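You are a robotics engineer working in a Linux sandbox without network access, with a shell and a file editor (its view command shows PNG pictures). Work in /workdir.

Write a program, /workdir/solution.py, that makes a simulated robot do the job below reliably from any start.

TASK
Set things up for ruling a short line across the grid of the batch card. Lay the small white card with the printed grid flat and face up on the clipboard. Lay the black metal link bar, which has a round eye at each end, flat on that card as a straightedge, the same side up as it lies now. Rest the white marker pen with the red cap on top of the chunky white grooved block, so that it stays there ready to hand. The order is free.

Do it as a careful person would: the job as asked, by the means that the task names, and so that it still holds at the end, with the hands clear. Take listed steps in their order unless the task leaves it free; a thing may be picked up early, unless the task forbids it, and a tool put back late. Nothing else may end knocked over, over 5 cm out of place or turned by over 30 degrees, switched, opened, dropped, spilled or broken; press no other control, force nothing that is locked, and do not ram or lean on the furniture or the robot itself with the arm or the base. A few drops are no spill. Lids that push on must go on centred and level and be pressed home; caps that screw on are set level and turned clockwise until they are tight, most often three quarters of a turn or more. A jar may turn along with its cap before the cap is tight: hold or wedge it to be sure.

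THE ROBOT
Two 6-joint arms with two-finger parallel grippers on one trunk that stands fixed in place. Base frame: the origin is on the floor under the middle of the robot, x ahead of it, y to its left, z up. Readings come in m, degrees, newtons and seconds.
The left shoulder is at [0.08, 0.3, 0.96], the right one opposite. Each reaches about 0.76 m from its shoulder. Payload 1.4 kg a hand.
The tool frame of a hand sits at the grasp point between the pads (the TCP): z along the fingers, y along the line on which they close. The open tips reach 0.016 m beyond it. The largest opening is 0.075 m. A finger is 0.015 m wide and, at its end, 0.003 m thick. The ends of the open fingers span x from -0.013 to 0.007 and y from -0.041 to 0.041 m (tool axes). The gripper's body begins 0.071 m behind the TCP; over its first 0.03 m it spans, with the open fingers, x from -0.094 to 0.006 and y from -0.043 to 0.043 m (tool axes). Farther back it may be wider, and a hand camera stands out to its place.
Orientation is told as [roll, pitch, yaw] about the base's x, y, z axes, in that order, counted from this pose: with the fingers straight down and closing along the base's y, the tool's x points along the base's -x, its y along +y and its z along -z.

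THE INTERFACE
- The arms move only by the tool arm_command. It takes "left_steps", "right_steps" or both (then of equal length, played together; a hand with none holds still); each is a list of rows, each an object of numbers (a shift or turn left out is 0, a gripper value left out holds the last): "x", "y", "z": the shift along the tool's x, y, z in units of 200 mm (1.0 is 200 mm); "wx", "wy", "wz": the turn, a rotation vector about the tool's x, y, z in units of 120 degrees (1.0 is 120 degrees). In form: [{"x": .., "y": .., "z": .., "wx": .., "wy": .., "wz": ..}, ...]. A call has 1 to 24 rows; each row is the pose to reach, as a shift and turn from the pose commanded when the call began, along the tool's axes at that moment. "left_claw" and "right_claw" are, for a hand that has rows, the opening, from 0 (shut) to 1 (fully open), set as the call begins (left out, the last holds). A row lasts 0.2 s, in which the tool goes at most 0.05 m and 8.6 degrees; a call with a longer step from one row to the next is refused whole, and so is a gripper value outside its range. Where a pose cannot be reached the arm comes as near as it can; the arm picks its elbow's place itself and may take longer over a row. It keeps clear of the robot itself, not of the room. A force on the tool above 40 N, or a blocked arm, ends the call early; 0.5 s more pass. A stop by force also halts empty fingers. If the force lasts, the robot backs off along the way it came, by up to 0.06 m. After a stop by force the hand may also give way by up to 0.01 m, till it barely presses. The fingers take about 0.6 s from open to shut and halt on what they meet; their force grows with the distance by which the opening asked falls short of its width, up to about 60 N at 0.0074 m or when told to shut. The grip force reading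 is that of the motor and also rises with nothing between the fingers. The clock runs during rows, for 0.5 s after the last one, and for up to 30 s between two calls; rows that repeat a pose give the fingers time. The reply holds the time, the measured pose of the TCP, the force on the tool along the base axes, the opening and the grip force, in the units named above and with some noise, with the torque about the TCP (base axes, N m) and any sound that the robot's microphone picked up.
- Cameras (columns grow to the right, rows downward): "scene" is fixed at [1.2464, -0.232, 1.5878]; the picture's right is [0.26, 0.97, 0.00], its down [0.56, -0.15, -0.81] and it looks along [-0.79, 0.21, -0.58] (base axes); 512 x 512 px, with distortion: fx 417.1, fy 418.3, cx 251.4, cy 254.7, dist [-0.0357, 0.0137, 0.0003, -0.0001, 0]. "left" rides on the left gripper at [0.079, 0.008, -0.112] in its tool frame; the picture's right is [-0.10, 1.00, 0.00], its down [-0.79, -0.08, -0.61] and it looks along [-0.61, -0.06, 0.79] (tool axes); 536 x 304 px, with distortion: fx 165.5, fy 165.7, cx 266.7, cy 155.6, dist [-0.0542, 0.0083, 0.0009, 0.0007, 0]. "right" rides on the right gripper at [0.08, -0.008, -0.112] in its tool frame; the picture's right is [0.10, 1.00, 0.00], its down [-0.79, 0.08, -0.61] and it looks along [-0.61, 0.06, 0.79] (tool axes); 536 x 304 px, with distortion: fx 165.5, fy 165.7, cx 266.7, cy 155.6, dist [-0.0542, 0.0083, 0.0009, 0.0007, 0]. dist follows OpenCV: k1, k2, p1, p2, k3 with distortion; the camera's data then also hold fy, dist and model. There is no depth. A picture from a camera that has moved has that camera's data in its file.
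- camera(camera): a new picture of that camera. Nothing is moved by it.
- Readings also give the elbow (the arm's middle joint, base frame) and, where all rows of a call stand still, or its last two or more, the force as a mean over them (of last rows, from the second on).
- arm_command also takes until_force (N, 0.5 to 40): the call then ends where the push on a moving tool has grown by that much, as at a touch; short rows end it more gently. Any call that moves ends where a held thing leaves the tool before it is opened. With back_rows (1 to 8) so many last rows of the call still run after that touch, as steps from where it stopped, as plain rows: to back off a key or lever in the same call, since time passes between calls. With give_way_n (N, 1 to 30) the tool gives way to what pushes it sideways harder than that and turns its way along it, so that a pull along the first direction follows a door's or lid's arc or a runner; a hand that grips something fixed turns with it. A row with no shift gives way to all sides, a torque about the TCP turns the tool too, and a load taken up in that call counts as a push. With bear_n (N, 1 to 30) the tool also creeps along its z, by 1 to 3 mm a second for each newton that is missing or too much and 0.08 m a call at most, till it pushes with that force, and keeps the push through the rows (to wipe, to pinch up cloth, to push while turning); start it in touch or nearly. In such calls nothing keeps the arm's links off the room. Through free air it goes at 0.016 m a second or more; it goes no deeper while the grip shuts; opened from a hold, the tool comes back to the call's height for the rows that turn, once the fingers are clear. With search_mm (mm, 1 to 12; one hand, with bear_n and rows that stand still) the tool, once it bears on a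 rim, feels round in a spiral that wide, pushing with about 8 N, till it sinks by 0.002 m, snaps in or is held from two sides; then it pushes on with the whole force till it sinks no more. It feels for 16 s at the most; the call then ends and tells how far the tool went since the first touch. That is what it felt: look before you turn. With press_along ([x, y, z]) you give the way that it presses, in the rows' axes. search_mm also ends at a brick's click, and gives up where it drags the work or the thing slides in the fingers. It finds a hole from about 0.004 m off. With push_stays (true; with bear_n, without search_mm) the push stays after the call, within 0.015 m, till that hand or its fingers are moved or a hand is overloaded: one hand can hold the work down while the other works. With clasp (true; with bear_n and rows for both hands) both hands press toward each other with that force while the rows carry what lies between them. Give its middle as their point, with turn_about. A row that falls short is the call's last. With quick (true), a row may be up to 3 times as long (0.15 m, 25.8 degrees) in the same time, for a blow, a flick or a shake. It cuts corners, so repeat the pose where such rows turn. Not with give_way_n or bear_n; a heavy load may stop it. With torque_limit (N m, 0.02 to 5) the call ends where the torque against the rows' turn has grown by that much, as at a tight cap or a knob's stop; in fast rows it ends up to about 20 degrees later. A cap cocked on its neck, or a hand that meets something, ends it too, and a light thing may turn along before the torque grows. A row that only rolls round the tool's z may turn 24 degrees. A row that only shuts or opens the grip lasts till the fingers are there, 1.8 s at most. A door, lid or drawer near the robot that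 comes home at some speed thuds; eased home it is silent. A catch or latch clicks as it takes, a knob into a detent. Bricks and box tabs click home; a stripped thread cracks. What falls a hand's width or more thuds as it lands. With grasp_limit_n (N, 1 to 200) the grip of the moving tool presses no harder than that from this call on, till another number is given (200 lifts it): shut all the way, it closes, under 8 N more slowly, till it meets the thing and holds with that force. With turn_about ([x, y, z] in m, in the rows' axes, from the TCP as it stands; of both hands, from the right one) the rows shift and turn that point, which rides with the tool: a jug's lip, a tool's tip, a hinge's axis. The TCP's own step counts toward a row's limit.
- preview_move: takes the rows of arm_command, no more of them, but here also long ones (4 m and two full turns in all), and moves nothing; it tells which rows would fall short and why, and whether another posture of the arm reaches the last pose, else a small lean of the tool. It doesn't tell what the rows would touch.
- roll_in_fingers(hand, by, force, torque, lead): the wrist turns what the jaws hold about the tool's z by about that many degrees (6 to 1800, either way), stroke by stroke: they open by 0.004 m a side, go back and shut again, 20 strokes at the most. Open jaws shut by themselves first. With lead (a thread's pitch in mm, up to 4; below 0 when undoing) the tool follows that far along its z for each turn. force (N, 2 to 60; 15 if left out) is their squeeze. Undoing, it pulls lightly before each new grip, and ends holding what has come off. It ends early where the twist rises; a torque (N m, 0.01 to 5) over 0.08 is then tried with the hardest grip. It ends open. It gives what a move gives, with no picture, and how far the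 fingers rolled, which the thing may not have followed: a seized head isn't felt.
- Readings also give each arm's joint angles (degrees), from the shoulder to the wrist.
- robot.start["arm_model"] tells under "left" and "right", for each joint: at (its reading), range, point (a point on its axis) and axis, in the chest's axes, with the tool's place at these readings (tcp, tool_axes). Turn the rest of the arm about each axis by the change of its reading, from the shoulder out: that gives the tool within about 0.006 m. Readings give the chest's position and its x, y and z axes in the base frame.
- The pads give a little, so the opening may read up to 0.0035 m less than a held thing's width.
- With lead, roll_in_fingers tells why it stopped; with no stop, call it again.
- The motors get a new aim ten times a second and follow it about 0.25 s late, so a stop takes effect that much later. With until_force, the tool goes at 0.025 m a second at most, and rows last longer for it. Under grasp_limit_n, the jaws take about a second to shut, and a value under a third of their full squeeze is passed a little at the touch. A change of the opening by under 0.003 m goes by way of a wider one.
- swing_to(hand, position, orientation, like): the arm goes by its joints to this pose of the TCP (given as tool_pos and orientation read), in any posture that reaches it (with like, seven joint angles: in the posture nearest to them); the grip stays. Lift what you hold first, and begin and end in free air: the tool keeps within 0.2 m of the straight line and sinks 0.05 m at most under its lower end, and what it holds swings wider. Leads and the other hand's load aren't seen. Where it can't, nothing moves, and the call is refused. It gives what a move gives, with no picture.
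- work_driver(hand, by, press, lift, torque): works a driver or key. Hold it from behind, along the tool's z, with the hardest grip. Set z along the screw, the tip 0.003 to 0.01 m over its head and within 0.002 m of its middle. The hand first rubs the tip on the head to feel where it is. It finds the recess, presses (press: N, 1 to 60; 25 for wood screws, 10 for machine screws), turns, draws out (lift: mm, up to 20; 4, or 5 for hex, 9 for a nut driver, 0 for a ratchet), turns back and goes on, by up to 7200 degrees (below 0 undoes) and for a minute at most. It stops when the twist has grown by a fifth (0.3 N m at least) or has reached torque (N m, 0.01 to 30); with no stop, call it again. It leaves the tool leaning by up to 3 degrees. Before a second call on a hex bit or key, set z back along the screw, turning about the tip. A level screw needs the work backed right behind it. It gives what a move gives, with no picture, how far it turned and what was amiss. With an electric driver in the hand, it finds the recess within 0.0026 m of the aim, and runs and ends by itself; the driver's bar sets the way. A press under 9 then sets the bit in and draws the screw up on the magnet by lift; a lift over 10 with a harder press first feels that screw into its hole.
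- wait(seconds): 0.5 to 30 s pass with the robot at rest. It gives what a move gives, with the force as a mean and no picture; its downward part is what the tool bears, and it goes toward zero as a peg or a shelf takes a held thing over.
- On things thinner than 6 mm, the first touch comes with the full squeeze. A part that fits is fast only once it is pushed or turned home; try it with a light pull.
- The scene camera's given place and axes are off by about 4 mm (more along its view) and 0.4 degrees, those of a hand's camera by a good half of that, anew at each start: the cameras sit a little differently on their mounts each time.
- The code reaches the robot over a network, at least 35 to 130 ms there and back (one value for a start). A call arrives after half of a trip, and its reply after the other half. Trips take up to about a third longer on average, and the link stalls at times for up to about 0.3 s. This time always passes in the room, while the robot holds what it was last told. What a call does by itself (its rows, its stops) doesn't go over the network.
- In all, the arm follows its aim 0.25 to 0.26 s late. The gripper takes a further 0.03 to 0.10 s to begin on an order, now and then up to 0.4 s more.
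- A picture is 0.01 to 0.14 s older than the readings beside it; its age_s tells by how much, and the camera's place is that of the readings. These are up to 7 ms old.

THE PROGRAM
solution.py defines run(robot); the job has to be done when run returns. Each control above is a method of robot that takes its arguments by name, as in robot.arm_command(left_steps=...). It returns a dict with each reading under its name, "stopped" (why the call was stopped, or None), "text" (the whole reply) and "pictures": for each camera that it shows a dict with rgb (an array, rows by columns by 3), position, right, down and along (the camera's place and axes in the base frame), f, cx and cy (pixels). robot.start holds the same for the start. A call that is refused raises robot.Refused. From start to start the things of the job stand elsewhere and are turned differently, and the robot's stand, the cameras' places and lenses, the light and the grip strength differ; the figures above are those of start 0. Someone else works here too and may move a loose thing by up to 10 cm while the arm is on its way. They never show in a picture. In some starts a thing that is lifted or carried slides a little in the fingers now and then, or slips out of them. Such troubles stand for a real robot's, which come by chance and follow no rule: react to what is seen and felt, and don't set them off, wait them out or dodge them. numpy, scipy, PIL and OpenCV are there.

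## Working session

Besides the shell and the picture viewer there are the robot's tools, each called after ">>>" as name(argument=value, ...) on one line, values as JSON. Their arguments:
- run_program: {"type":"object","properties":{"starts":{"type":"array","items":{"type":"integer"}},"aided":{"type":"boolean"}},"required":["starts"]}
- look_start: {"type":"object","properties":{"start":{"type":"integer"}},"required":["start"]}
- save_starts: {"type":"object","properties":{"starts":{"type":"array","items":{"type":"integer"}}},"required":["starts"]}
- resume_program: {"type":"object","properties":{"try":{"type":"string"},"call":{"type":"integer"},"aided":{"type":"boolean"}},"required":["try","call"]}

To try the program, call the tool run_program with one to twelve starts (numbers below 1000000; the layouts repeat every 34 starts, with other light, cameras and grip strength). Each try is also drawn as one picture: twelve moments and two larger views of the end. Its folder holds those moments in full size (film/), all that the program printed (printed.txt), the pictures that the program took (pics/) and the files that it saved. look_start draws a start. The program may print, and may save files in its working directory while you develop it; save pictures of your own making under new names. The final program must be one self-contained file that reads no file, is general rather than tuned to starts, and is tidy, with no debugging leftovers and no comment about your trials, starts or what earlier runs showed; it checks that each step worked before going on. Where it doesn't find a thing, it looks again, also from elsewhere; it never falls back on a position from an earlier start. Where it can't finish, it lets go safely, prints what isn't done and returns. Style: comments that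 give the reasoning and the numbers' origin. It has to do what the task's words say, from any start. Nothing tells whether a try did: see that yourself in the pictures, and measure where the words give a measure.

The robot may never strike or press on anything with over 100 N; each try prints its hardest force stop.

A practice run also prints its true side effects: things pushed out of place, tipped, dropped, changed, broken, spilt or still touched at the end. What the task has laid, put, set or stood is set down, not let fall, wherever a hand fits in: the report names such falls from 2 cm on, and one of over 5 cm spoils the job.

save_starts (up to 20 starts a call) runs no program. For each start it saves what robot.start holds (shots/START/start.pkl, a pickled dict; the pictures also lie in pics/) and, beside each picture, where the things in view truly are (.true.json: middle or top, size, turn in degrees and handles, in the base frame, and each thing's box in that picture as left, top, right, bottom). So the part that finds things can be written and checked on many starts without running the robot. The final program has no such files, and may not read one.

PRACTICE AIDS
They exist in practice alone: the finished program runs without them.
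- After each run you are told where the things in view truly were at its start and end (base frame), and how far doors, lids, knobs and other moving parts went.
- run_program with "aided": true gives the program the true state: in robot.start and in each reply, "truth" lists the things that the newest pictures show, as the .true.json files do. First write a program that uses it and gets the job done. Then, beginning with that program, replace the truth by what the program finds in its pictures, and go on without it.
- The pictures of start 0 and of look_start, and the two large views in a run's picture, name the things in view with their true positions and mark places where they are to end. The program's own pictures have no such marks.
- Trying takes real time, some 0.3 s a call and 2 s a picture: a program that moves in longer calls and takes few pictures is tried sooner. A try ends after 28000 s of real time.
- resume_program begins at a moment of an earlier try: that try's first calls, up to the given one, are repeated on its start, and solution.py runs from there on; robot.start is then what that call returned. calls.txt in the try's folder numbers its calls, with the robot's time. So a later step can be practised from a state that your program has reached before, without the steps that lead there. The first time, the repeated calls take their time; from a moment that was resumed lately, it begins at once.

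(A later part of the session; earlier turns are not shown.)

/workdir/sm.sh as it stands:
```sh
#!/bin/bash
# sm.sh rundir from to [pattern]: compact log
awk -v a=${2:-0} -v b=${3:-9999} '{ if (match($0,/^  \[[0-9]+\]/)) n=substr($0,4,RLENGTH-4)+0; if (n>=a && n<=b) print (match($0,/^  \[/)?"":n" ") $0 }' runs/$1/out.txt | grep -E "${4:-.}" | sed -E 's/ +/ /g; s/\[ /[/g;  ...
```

```bash
cd /workdir && ./sm.sh 050_start1034 76 88 . | cut -c1-110; ./sm.sh 050_start1044 490 540 'pick |TRUE|spot link|take|touch' | cut -c1-110
```

```text
 [77] look left fit 0.49
77 spot card ok 0.74 [613 11 904] 150 err [2 -0] 0
 [78] 150s travel/move n14 [524 346 994] lead [-2 2 4] 0 F [1 -1 0] w 75 0 
 [80] look left fit 0.64
80 spot link ok 0.88 [566 343 900] 95 err [-2 2] 0
80 spot marker ok 0.64 [699 313 900] 172 err [-2 2] -0
80 pick link 6 final_places [-13 1 18] 10 45.0
 [81] 158s travel/move n20 [540 329 964] lead [1 -0 -3] 0 F [-2 -1 0] w 53 0 
 [83] look left fit 0.39
83 spot link ok 0.71 [563 346 900] 95 err [-5 5] 0
 [84] 162s settle/nudge n5 [558 330 946] lead [1 0 -4] 0 F [-8 -3 -2] w 53 0 
 [85] 164s pick_up/touch_down n5 [565 332 929] lead [-0 -0 -9] 1 F [-1 0 2] w 53 0 
 [86] 165s pick_up/touch_down n1 [565 332 920] lead [-0 -0 -4] 0 F [0 1 2] w 53 0 
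 [87] 166s pick_up/touch_down n1 [565 332 920] lead [-0 -0 -9] 0 F [6 4 5] w 53 0 
 [88] 166s pick_up/touch_down n1 [565 331 920] lead [-0 -0 -14] 1 F [7 4 6] w 53 0 
490 spot link ok 0.67 [638 125 904] -19 err [18 -8] -1 tilt 15 z 0.921
490 pick link 9 final_places [0 -1 17] 10 51.0
493 spot link ok 0.62 [620 133 912] -20 err [0 -0] -2 tilt 15 z 0.921
496 spot link, bush right ok 0.73 [674 285 968] -140 err [54 152] -122 tilt 15 z 0.921
496 pick link, bush right 20 final_places [1 -5 18] -25 51.0
499 spot link, bush right NO 0.44 [689 195 900] -175 err [69 62] -157 tilt 15 z 0.921
500 spot link, bush right NO 0.62 [702 308 900] 171 err [82 175] -171 tilt 15 z 0.921
 [503] 1108s pick_up/touch_down n24 [673 291 999] lead [-0 1 -7] 1 F [-2 0 0] w 51 0 
 [504] 1111s pick_up/touch_down n14 [672 291 983] lead [0 1 3] 0 F [4 0 1] w 51 0 
 [506] 1116s pick_up/touch_down n1 [672 292 987] lead [1 -1 -0] 0 F [2 1 2] w 20 0 
 [507] 1117s pick_up/touch_down n3 [673 292 979] lead [0 -2 2] 0 F [8 0 2] w 20 0 
 [512] 1132s pick_up/take/grip n4 [673 293 985] lead [-0 -2 0] 0 F [1 0 1] w 0 0 
517 TRUE block=[0.646, 0.254, 0.935] y-1 t0
517 spot link, bush down NO 0.65 [641 132 910] 161 err [21 -0] 179 tilt 15 z 0.921
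518 spot link ok 0.70 [619 136 912] -18 err [-0 3] 0 tilt 15 z 0.921
521 spot link ok 0.72 [637 124 904] -17 err [17 -8] 1 tilt 15 z 0.921
521 pick link 10 final_places [0 -1 17] 10 51.0
524 spot link ok 0.61 [621 132 912] -20 err [1 -0] -2 tilt 15 z 0.921
527 spot link, bush right ok 0.73 [674 286 968] -140 err [54 153] -122 tilt 15 z 0.921
527 pick link, bush right 18 final_places [1 -5 18] -25 51.0
530 spot link, bush right NO 0.46 [691 196 900] 178 err [71 63] -164 tilt 15 z 0.921
531 spot link, bush right NO 0.62 [706 307 900] 171 err [86 174] -171 tilt 15 z 0.921
 [534] 1221s pick_up/touch_down n29 [672 292 999] lead [-0 2 -7] 1 F [-4 -1 0] w 51 0 
 [535] 1224s pick_up/touch_down n14 [672 293 978] lead [1 1 8] 1 F [12 -1 1] w 51 0 
 [537] 1229s pick_up/touch_down n5 [673 292 990] lead [0 0 -3] 0 F [-4 0 0] w 20 0 
 [538] 1231s pick_up/touch_down n7 [674 293 981] lead [-0 -0 1] 0 F [6 1 2] w 20 0 
 [540] 1237s pick_up/take/grip n4 [672 292 990] lead [1 0 0] 0 F [-2 0 -1] w 0 0 
```

```bash
cd /workdir && ./sm.sh 050_start1034 89 96 . | cut -c1-110; cat ov.py | head -30; python ov.py 050_start1044:490,493,496 050_start1036:80 050_start1052:165 050_start1057:335 2>&1 | tail -3; grep -n "look left" runs/050_start1036/out.txt | sed -n '8,12p' | cut -c1-30;  grep "look left" runs/050_start1052/out.txt | tail -12 | cut -c1-10 | tr -d '\n'; grep "look left" runs/050_start1057/out.txt | tail -4 | cut -c1-10 | tr -d '\n'
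```

```text
 [89] 170s pick_up/take/grip n4 [563 332 917] lead [1 -0 -11] 0 F [-4 -2 1] w 18 16 
 [90] 173s pick_up/move n9 [540 328 950] lead [1 0 11] 1 F [2 0 -2] w 18 16 
 [91] 174s travel/move n4 [535 316 1003] lead [-0 -2 8] 0 F [4 3 0] w 18 16 
 [92] 175s travel/move n2 [563 258 1023] lead [0 -0 3] 0 F [3 1 1] w 26 0 
92 TEST DROP
 [93] 177s set_down/grip n4 [563 258 1023] lead [0 -1 2] 0 F [-3 0 -3] w 31 0 heard: thud
 [94] 180s set_down/nudge n10 [541 257 1069] lead [-1 0 5] 0 F [0 0 -3] w 31 0 
 [95] 184s travel/move n14 [520 254 1002] lead [0 -0 -2] 0 F [6 0 3] w 75 0 
# ov.py run:call[:name] ... : pictures with the registered landmarks (green), finds (yellow) and truth (magenta)
import os
from harness import *
exec(source('abcd'))
from u import save,tile
ims=[]; C={}; K=float(os.environ.get('K',1))
for a in sys.argv[1:]:
    r,cs=a.split(':'); L=C.setdefault(r,pickle.load(open(f'runs/{r}/log.pkl','rb')))
    for c in cs.split(','):
        n,k,rep=L[int(c)]; p=rep['pictures'][k['camera']]; v=View(p); im=cv2.resize(np.asarray(p['rgb']),None,fx=K,fy=K,interpolation=cv2.INTER_CUBIC)
        def dr(name,pose,col):
            for q in v.outline(SHAPES[name].edges,inverse(k['pose'])@pose)[0]: cv2.circle(im,tuple(np.int32((q+.5)*K).tolist()),1,col,-1)
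        if not os.environ.get('RAW'):
            for m in('bench','clipboard','block'):
                if m in k['things']: dr(m,k['things'][m],(0,255,0))
            for m,sc,P in k['finds']: dr(m,P,(255,255,0))
        if k['camera']!='scene': im=np.ascontiguousarray(im[::-1,::-1])
        else: im=cv2.resize(im[int(200*K):int(440*K),:int(460*K)],(int(536*K),int(304*K)))
        cv2.putText(im,f'{r}:{c}',(3,14),0,.5,(255,255,0),1); ims.append(im)
save('v/a.png',tile(ims,int(os.environ.get('W',3))))
    n,k,rep=L[int(c)]; p=rep['pictures'][k['camera']]; v=View(p); im=cv2.resize(np.asarray(p['rgb']),None,fx=K,fy=K,interpolation=cv2.INTER_CUBIC)
                                         ~^^^^^^^^^^
KeyError: 'camera'
108:  [96] look left fit 0.52 
111:  [100] look left fit 0.60
117:  [105] look left fit 0.56
120:  [108] look left fit 0.56
123:  [111] look left fit 0.47
  [145] lo  [148] lo  [151] lo  [165] lo  [169] lo  [173] lo  [178] lo  [181] lo  [184] lo  [187] lo  [190] lo  [193] lo  [441] lo  [444] lo  [447] lo  [450] lo
```

```bash
cd /workdir && ls && wc -l src/*.py head.txt && cat build.py && cat devsol.py
```

```text
__pycache__
b0.py
ba.py
bench.py
bench2.py
bench3.py
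build.py
cyc.sh
cz.py
dev.py
devdrop.py
devlink.py
devsol.py
e.py
e1.py
e2.py
e3.py
e4.py
ed.py
ef.py
fin.sh
final.py
fitl.py
fm.py
harness.py
head.txt
jl.py
jo.py
k0.py
kin.py
lay.py
mkds.py
mkds2.py
mkdsb.py
mont.py
mv.py
ov.py
pics
pics.py
rep.py
rep2.py
res.py
rp.py
runs
shots
show.py
sl.py
sm.sh
solution.py
src
st.py
start0
sv.py
t.py
t1.py
t10.py
t11.py
t12.py
t13.py
t2.py
t3.py
t4.py
t5.py
t6.py
t7.py
t8.py
t9.py
tt.py
u.py
v
views.py
x1.txt
z.py
zo.py
zoom.py
  140 src/a_geom.py
  210 src/b_shapes.py
  132 src/c_view.py
  349 src/d_world.py
  189 src/e_arm.py
  358 src/f_job.py
  127 src/g_rods.py
  203 src/h_run.py
    9 head.txt
 1717 total
import harness
s=open('head.txt').read()+''.join(l for l in harness.source().splitlines(True) if not l.rstrip().endswith('#DBG'))
compile(s,'x','exec'); open('solution.py','w').write(s); open('final.py','w').write(s)
print(len(s.splitlines()),'lines; longer than 120:',sum(len(l)>120 for l in s.splitlines()))
import sys; sys.path.insert(0,'/workdir')
import harness
open('all.py','w').write(harness.source())
exec(compile(harness.source(),'all.py','exec')); harness.instrument(globals()); real_run=run
def run(robot): harness.main(globals(),robot)
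```

```bash
cd /workdir && cat head.txt src/a_*.py src/b_*.py
```

```text
"""Set things up for ruling a line: the batch card on the clipboard, the link bar on the card,
and the marker pen on the grooved block.

Things are found by fitting their outlines and contrasts to the pictures. The same fits to the
bench, the clipboard and the block tell how far each hand really is from its readings. The right
hand slides the card over the bench's edge, pinches it there and lays it on the clipboard; the left
hand then moves the link and the marker. Every step begins with a new look, and a part of the job
counts as done only once it has been seen to be done.
"""
from functools import partial

import cv2
import numpy as np
from scipy.ndimage import maximum_filter
from scipy.spatial.transform import Rotation

# ------------------------------------------------------------------------------------------
# Poses: 4 x 4 matrices, in metres and degrees. All helpers work on whole stacks of them.
# ------------------------------------------------------------------------------------------


def shift(x=0.0, y=0.0, z=0.0):
    x, y, z = np.broadcast_arrays(x, y, z)
    pose = np.tile(np.eye(4), x.shape + (1, 1))
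    pose[..., :3, 3] = np.stack([x, y, z], -1)
    return pose


def turn(axis, degrees):
    angle = np.radians(degrees)
    i, j = {"x": (1, 2), "y": (2, 0), "z": (0, 1)}[axis]
    pose = np.tile(np.eye(4), angle.shape + (1, 1))
    pose[..., i, i] = pose[..., j, j] = np.cos(angle)
    pose[..., j, i], pose[..., i, j] = np.sin(angle), -np.sin(angle)
    return pose


def spin(vector):
    """The turn by a rotation vector."""
    poses = np.tile(np.eye(4), (np.size(vector) // 3, 1, 1))
    poses[:, :3, :3] = Rotation.from_rotvec(np.reshape(vector, (-1, 3)), degrees=True).as_matrix()
    return poses.reshape(np.shape(vector)[:-1] + (4, 4))


def lying(x, y, z, yaw):
    return shift(x, y, z) @ turn("z", yaw)


def place(pose):
    return pose[..., :3, 3]


def yaw_of(pose):
    return np.degrees(np.arctan2(pose[..., 1, 0], pose[..., 0, 0]))


def apply(pose, points):
    return np.asarray(points) @ np.swapaxes(pose[..., :3, :3], -1, -2) + pose[..., None, :3, 3]


def difference(to, start):
    """Shift and rotation vector, both in base axes, that lead from one pose to another."""
    way, rotation = place(to) - place(start), to[..., :3, :3] @ np.swapaxes(start[..., :3, :3], -1, -2)
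    vector = Rotation.from_matrix(rotation.reshape(-1, 3, 3)).as_rotvec(degrees=True)
    return np.concatenate([way, vector.reshape(way.shape)], -1)


def moved(pose, change):
    """The pose after such a difference: it turns about its own origin."""
    result = spin(change[..., 3:]) @ pose
    result[..., :3, 3] = place(pose) + change[..., :3]
    return result


def apart(one, other):
    """How far apart two poses are; a degree counts as 1.5 mm, as at the end of a hand-sized thing."""
    return norm(difference(one, other) * np.repeat([1, 0.0015], 3), axis=-1)


def wrap(degrees, period=360):
    return (degrees + period / 2) % period - period / 2


def lack(value, wanted, unit):
    """A cost for falling short of what is wanted: 1 at one unit short, 4 at two."""
    return (np.maximum(wanted - value, 0) / unit)**2


def grid(*axes):
    """All combinations of the given values, one to a row."""
    return np.stack(np.meshgrid(*axes, indexing="ij"), -1).reshape(-1, len(axes)).astype(float)


inverse, norm = np.linalg.inv, np.linalg.norm

# ------------------------------------------------------------------------------------------
# The arm. Lengths and joint ranges are those of robot.start["arm_model"].
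# ------------------------------------------------------------------------------------------

DOWN = turn("y", 180)                # the tool at orientation [0, 0, 0]
ARM_FOOT = {"left": (0.06, 0.3, 0.96), "right": (0.06, -0.3, 0.96)}    # on the first axis
SHOULDER, UPPER_ARM, FOREARM, WRIST = 0.02, 0.264, 0.2522, 0.074
ELBOW_STRAIGHT = 13.76               # the elbow's reading when the arm is stretched
WRIST_TO_TCP = (0.044, 0.0, 0.1663)
HOME = np.array([0, 8, 118, 54, 0, 0])                   # elbow bent, fingers straight down
JOINT_LIMITS = np.array([148, 118, 175, 88, 88, 118])    # of each range, the end that the arm can come near


def joints(hand, pose):
    """The six joint angles for a tool pose, and the reach that the arm has to spare there."""
    wrist = place(pose) - pose[..., :3, :3] @ WRIST_TO_TCP - ARM_FOOT[hand]
    swivel = np.arctan2(wrist[..., 1], wrist[..., 0])
    in_plane = turn("z", -np.degrees(swivel)) @ pose
    pitch = np.arctan2(in_plane[..., 0, 2], in_plane[..., 2, 2]) % (2 * np.pi)
    side = np.arcsin(np.clip(in_plane[..., 1, 2], -1, 1))
    rest = turn("y", 180 - np.degrees(pitch)) @ in_plane
    roll = np.arctan2(rest[..., 0, 1], -rest[..., 0, 0])
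    out = np.hypot(wrist[..., 0], wrist[..., 1]) - SHOULDER - WRIST * np.sin(pitch)
    up = wrist[..., 2] - WRIST * np.cos(pitch)
    span = np.hypot(out, up)
    bend = np.arccos(np.clip((span**2 - UPPER_ARM**2 - FOREARM**2) / (2 * UPPER_ARM * FOREARM), -1, 1))
    lift = np.arctan2(out, up) - np.arctan2(FOREARM * np.sin(bend), UPPER_ARM + FOREARM * np.cos(bend))
    elbow = bend + np.radians(ELBOW_STRAIGHT)
    angles = np.stack([swivel, lift, elbow, pitch - lift - elbow, side, roll], -1)
    return np.degrees(angles), UPPER_ARM + FOREARM - span


def tool_pose(hand, angles):
    swivel, lift, elbow, pitch, side, roll = np.moveaxis(angles, -1, 0)
    return (shift(*ARM_FOOT[hand]) @ turn("z", swivel) @ shift(x=SHOULDER)
            @ turn("y", lift) @ shift(z=UPPER_ARM)
            @ turn("y", elbow - ELBOW_STRAIGHT) @ shift(z=FOREARM)
            @ turn("y", pitch + ELBOW_STRAIGHT) @ shift(z=WRIST)
            @ turn("x", -side) @ turn("z", roll) @ shift(*WRIST_TO_TCP))


def heading_to(hand, point):
    return np.degrees(np.arctan2(point[1] - ARM_FOOT[hand][1], point[0] - ARM_FOOT[hand][0]))


def pointing(heading, tilt, roll=0.0):
    """Fingers tilted from straight down toward a heading, then rolled about themselves."""
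    return turn("z", heading) @ turn("y", -np.asarray(tilt)) @ DOWN @ turn("z", roll)


def read_pose(reply, hand):
    roll, pitch, yaw = reply[hand + "_orientation"]
    return shift(*reply[hand + "_tool_pos"]) @ turn("z", yaw) @ turn("y", pitch) @ turn("x", roll) @ DOWN


# ------------------------------------------------------------------------------------------
# What the things look like. Sizes are in mm, measured on rectified pictures, in each thing's
# own frame: origin under its middle, x along its length, z up.
# ------------------------------------------------------------------------------------------

LIGHT, RED, INK = range(3)           # the layers that View makes of a picture


def line(a, b, spacing=10.0):
    """Evenly spread points between two ends."""
    a, b = np.array(a, float), np.array(b, float)
    count = max(1, round(norm(b - a) / spacing))
    return a + np.outer((np.arange(count) + 0.5) / count, b - a)


def rectangle(x0, x1, y0, y1, z):
    return [(x0, y0, z), (x1, y0, z), (x1, y1, z), (x0, y1, z), (x0, y0, z)]


def arc(x, radius, z, first=0, last=360, y=0):
    angles = np.radians(np.linspace(first, last, round((last - first) / 36) + 1))
    return [(x + radius * np.cos(a), y + radius * np.sin(a), z) for a in angles]


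class Shape:
    """Edges, and pairs of point sets that differ in one layer of the picture."""

    def __init__(self, radius, edge_share=0.5, knob=()):
        self.radius, self.edge_share = radius / 1000, edge_share
        self.knob = np.float32(knob) / 1000      # a ball (x, y, z, radius) that hides lower parts
        self.edges = np.zeros((0, 10), np.float32)
        self.contrasts = []

    def edge(self, corners, sign, layer=LIGHT, spacing=10.0, round_by=0.0, half_height=0.0):
        """An outline, anticlockwise. sign: +1 if the layer is higher inside, -1 if lower, 0 if
        either. For a rod (round_by) or an upright wall (half_height) give the middle line:
        where the outline is seen then depends on the viewpoint."""
        for a, b in zip(corners, corners[1:]):
            along = np.subtract(b, a) / norm(np.subtract(b, a))
            rows = [[*point / 1000, *along, round_by / 1000, half_height / 1000, sign, layer]
                    for point in line(a, b, spacing)]
            self.edges = np.vstack([self.edges, np.float32(rows)])

    def contrast(self, layer, high, low, full, ratio=1, broad=True):
        """The layer is higher at the high points than ratio times at the low ones; full is the
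        difference that counts in full. Broad contrasts show even from a few mm off."""
        self.contrasts.append((layer, np.float32(high) / 1000, np.float32(low) / 1000, full, ratio, broad))

    def past_knob(self, points, poses):
        """1 for each point that the knob leaves in sight of a camera at the origin, else 0."""
        if not len(self.knob):
            return np.ones(len(points), np.float32)
        rays, knob = apply(poses, points), apply(poses, self.knob[None, :3])
        share = np.minimum((rays * knob).sum(-1, keepdims=True) / (rays * rays).sum(-1, keepdims=True), 1)
        return np.float32((norm(rays * share - knob, axis=-1) > self.knob[3]) | (points[:, 2] > self.knob[2]))


def bench_shape():
    """The origin is the front left corner of the top. The red tag and the black sensor box
    give a hold along the front edge, which looks the same everywhere."""
    shape = Shape(600)
    for y0, y1 in ((0, -420), (-590, -1100)):
        shape.edge([(0, y0, 0), (0, y1, 0)], +1, spacing=14)
        shape.edge([(0, y0, -38.6), (0, y1, -38.6)], 0, spacing=35)
    shape.edge([(500, 0, 0), (0, 0, 0)], +1, spacing=18)
    tag = [(15, 1), (-10, 1), (-30, -10), (-45, -27)]
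    shape.edge([(x, -426, z) for x, z in tag], +1, RED, spacing=7)
    shape.edge([(x, -585, z) for x, z in tag[::-1]], +1, RED, spacing=7)
    shape.edge(rectangle(167, 211, -767, -723, 7), -1, spacing=14, half_height=7)
    for inside, outside in ((-436, -416), (-575, -595)):
        shape.contrast(RED, grid([-12, -4], inside, 0), grid([-12, -4], outside, 0), 0.4)
    shape.contrast(LIGHT, grid(8, [-30, -90, -330, -400, -620, -700, -800], 0),
                   grid(-6, [-30, -90, -330, -400, -620, -700, -800], 0), 0.6)
    return shape


def clipboard_shape():
    """An A4 sheet in a dark border, with the clip at +y and the print on the -x half."""
    shape = Shape(170)
    shape.edge(rectangle(-105.5, 105.5, -148.7, 148.7, 4), +1, spacing=13)
    for side in (-1, 1):
        shape.contrast(LIGHT, grid(side * 99, [-120, 0, 120], 4), grid(side * 110, [-120, 0, 120], 4), 0.8)
    shape.contrast(LIGHT, grid([-80, 80], [-139, 139], 4), grid([-80, 80], [-152, 156], 4), 0.8)
    rows = range(-110, 110, 11)
    shape.contrast(INK, grid(range(-85, -25, 6), rows, 4), grid(range(15, 50, 6), rows, 4), 0.04, broad=False)
    clip = range(-45, 46, 6)
    shape.contrast(INK, grid(clip, range(120, 141, 5), 8), grid(clip, range(-138, -119, 5), 4), 0.1, broad=False)
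    return shape


def block_shape():
    """Two end pieces with two screws each; between them, past the cross grooves, a low lane
    on the -y side and two steps on the +y side."""
    shape = Shape(110)
    for face in ((56, 109, -40, 40, 58), (-109, -56, -40, 40, 58), (-39, 39, -40, -8, 57),
                 (-41, 41, -3.5, 40, 65), (-18.5, 18.5, 12, 40, 71)):
        shape.edge(rectangle(*face), 0, spacing=12)
    for end in (-1, 1):
        top = np.vstack([grid([end * 66, end * 80], [-27, 0, 27], 58), grid(end * 95, [-10, 10], 58)])
        shape.contrast(LIGHT, top, grid(end * 48, [-30, -15, 0, 15, 30], 57), 0.15)
        for y in (-26, 26):
            shape.edge(arc(end * 95.3, 4, 58, y=y)[::2], -1)
            shape.contrast(INK, [(end * 95.3, y, 58)], top[top[:, 1] * y >= 0], 0.2, ratio=4)
    return shape


def card_shape():
    """The heading tells the card from other paper; its edges hardly show on the clipboard."""
    shape = Shape(55, edge_share=0.3)
    shape.edge(rectangle(-63.5, 63.5, -38, 38, 1.5), +1)
    letters = [[(-39, 17), (-39, 26.4), (-32, 26), (-32, 22), (-38, 21.7), (-31, 20.5), (-31.5, 17.3), (-39, 17)],
               [(-27.7, 16), (-23, 27), (-18.3, 16)], [(-26, 19.5), (-20, 19.5)],
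               [(-17.5, 26.4), (-8.3, 26.4)], [(-13, 26), (-13, 16)],
               [(3, 24.5), (-1.3, 26.6), (-5, 25), (-6, 21.6), (-5, 18.2), (-1.3, 16.7), (3, 18.8)],
               [(6.9, 16), (6.9, 27)], [(14.8, 16), (14.8, 27)], [(7, 21.7), (14.8, 21.7)],
               [(28.3, 16), (28.3, 27), (22.8, 19), (30.5, 19)], [(37.6, 16), (37.6, 27), (32.1, 19), (39.8, 19)]]
    strokes = np.vstack([line((*a, 1.5), (*b, 1.5), 2.5) for path in letters for a, b in zip(path, path[1:])])
    band = grid(np.arange(-43, 43.1, 1.5), [13.5, 17, 20, 23, 26, 29.5], 1.5)
    gaps = band[norm(band[:, None] - strokes, axis=2).min(1) > 2.4]
    margin = np.vstack([grid([-30, 0, 30], [33.5, 4, -13, -31], 1.5), grid([-51, 51], [21.5, -13], 1.5)])
    rules = np.array([8.4, 0, -8.4, -16.8, -25.2])
    for xs in ([-36, -30, -23], [-13, -5, 7, 13], [27, 32, 37]):
        shape.contrast(INK, grid(xs, 21.5, 1.5), margin, 0.08, ratio=2.5)
    for x0, x1 in ((-45, -17), (-17, 12), (12, 45)):
        shape.contrast(INK, *[p[(p[:, 0] >= x0) & (p[:, 0] < x1)] for p in (strokes, gaps)], 0.2, broad=False)
    shape.contrast(INK, grid(range(-50, 51, 20), rules, 1.5), grid(range(-50, 51, 20), rules - 4.2, 1.5),
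                   0.04, broad=False)
    return shape


def dark_bar(shape, z):
    """Add the tests for a black shank at this height, with lighter ground beside it and past its small end."""
    shank = grid([-26, -14, -2, 10], 0, z)
    for ground in (grid([-32, -18, -4, 10], -24, z - 4), grid([-32, -18, -4, 10], 24, z - 4),
                   arc(-48.5, 28, 7, 126, 234)):
        shape.contrast(LIGHT, ground, shank, 0.8)
    return shank


def free_ends(shape):
    """Add the tests that tell a link without its pale bush from a stretch of a long dark border."""
    for ground, eye in (((73, 0, 16), (50, 0, 16)), ((-70, 0, 11), (-52, 0, 11))):
        shape.contrast(LIGHT, [ground], [eye], 0.6)


LINK_OUTLINE = arc(-48.5, 11.2, 7, 50, 310) + [(27, -10.7, 7)] + arc(43, 16.4, 7, -135, 135) + [(-38, 7.7, 7)]


def link_shape():
    """The pale bush stands out of the big eye at +x, on the side that has to stay up."""
    shape = Shape(55, knob=(43, 0, 20.5, 12.5))
    shape.edge(LINK_OUTLINE, -1, spacing=7, half_height=6.7)
    for x, wall, top, ring, hole in ((43, 16, 25.3, 12, 4.8), (-48.5, 11, 14, 8.5, 3.8)):
        shape.edge([(x, 0, 1), (x, 0, 13), (x, 0, 1)], -1, spacing=6, round_by=wall)
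        shape.edge(arc(x, ring, top), +1)
        shape.edge(arc(x, hole, top)[::2], -1)
    black = np.vstack([dark_bar(shape, 12), arc(43, 14.5, 5)[1:]])
    shape.contrast(LIGHT, arc(43, 8, 25.3)[1::2], black, 1.0)
    return shape


def link_on_edge_shape(side):
    """After a fall the link may stand on the rims of its eyes, with the bush toward side * y."""
    shape = Shape(55)
    for x0, x1, z, half in ((-54, -43, 11.2, 10.6), (-36, -5, 12.7, 8.4), (-5, 26, 14.5, 10), (35, 51, 16.4, 15.6)):
        shape.edge([(x0, -6.8, z), (x1, -6.8, z)], -1, spacing=8, half_height=half)
        shape.edge([(x1, 6.8, z), (x0, 6.8, z)], -1, spacing=8, half_height=half)
    for x, y0, y1, z, radius, sign in ((-48.5, -6, 6, 11.2, 11.2, -1), (43, -6, 6, 16.4, 16.4, -1),
                                       (43, side * 9, side * 16, 16.4, 9, 0)):
        shape.edge([(x, y0, z), (x, y1, z), (x, y0, z)], sign, spacing=4 if sign else 2, round_by=radius)
    shape.edge([(37, side * 18.3, 16.4), (49, side * 18.3, 16.4)], 0, spacing=2, half_height=11.5)
    dark_bar(shape, 15)
    free_ends(shape)
    shape.contrast(LIGHT, grid([30, 43, 56], -side * 24, 16), grid([33, 43, 53], 0, [16, 26]), 0.6)
    return shape


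def link_upside_down_shape():
    """Then it is black all over, and the bush raises the big eye by 11 mm."""
    shape = Shape(55)
    shape.edge([(x, y, z + 0.107 * (x + 60)) for x, y, z in LINK_OUTLINE], -1, spacing=7, half_height=6.7)
    dark_bar(shape, 16)
    free_ends(shape)
    shape.contrast(LIGHT, arc(43, 30, 20, -108, 108), arc(43, 11, 25)[1:], 0.8)
    return shape


def marker_shape():
    """A white barrel between the red cap at +x and a red plug."""
    shape = Shape(60)
    for x0, x1, radius, sign, layer, spacing in ((22, 62, 9.2, +1, RED, 5), (-67, -60, 8.2, +1, RED, 4),
                                                 (-58, 18, 8.2, 0, LIGHT, 10)):
        shape.edge([(x0, 0, 9), (x1, 0, 9), (x0, 0, 9)], sign, layer, spacing, round_by=radius)
    for x, z, radius, way in ((21, 17, 0, -1), (-60, 17, 0, 1), (57.5, 9, 10.5, 1), (-59, 9, 10.5, -1)):
        shape.edge([(x, -4 * way, z), (x, 4 * way, z)], +1, RED, spacing=2.5, round_by=radius)
    cap, barrel = grid([32, 44, 56], 0, 14), grid([-46, -36, -6, 6], 0, 14)
    for side in (-1, 1):
        shape.contrast(RED, cap, cap + (0, side * 22, -3), 0.4)
    shape.contrast(RED, cap, np.vstack([barrel[2:], [(95, 0, 9)]]), 0.4)
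    shape.contrast(RED, [(-64, 0, 15)], [(-46, 0, 14), (-64, 21, 11), (-64, -21, 11)], 0.25)
    shape.contrast(LIGHT, barrel, cap, 0.5)
    return shape


SHAPES = {"bench": bench_shape(), "clipboard": clipboard_shape(), "block": block_shape(),
          "card": card_shape(), "link": link_shape(), "marker": marker_shape(),
          "link, bush left": link_on_edge_shape(1), "link, bush right": link_on_edge_shape(-1),
          "link, bush down": link_upside_down_shape()}
```

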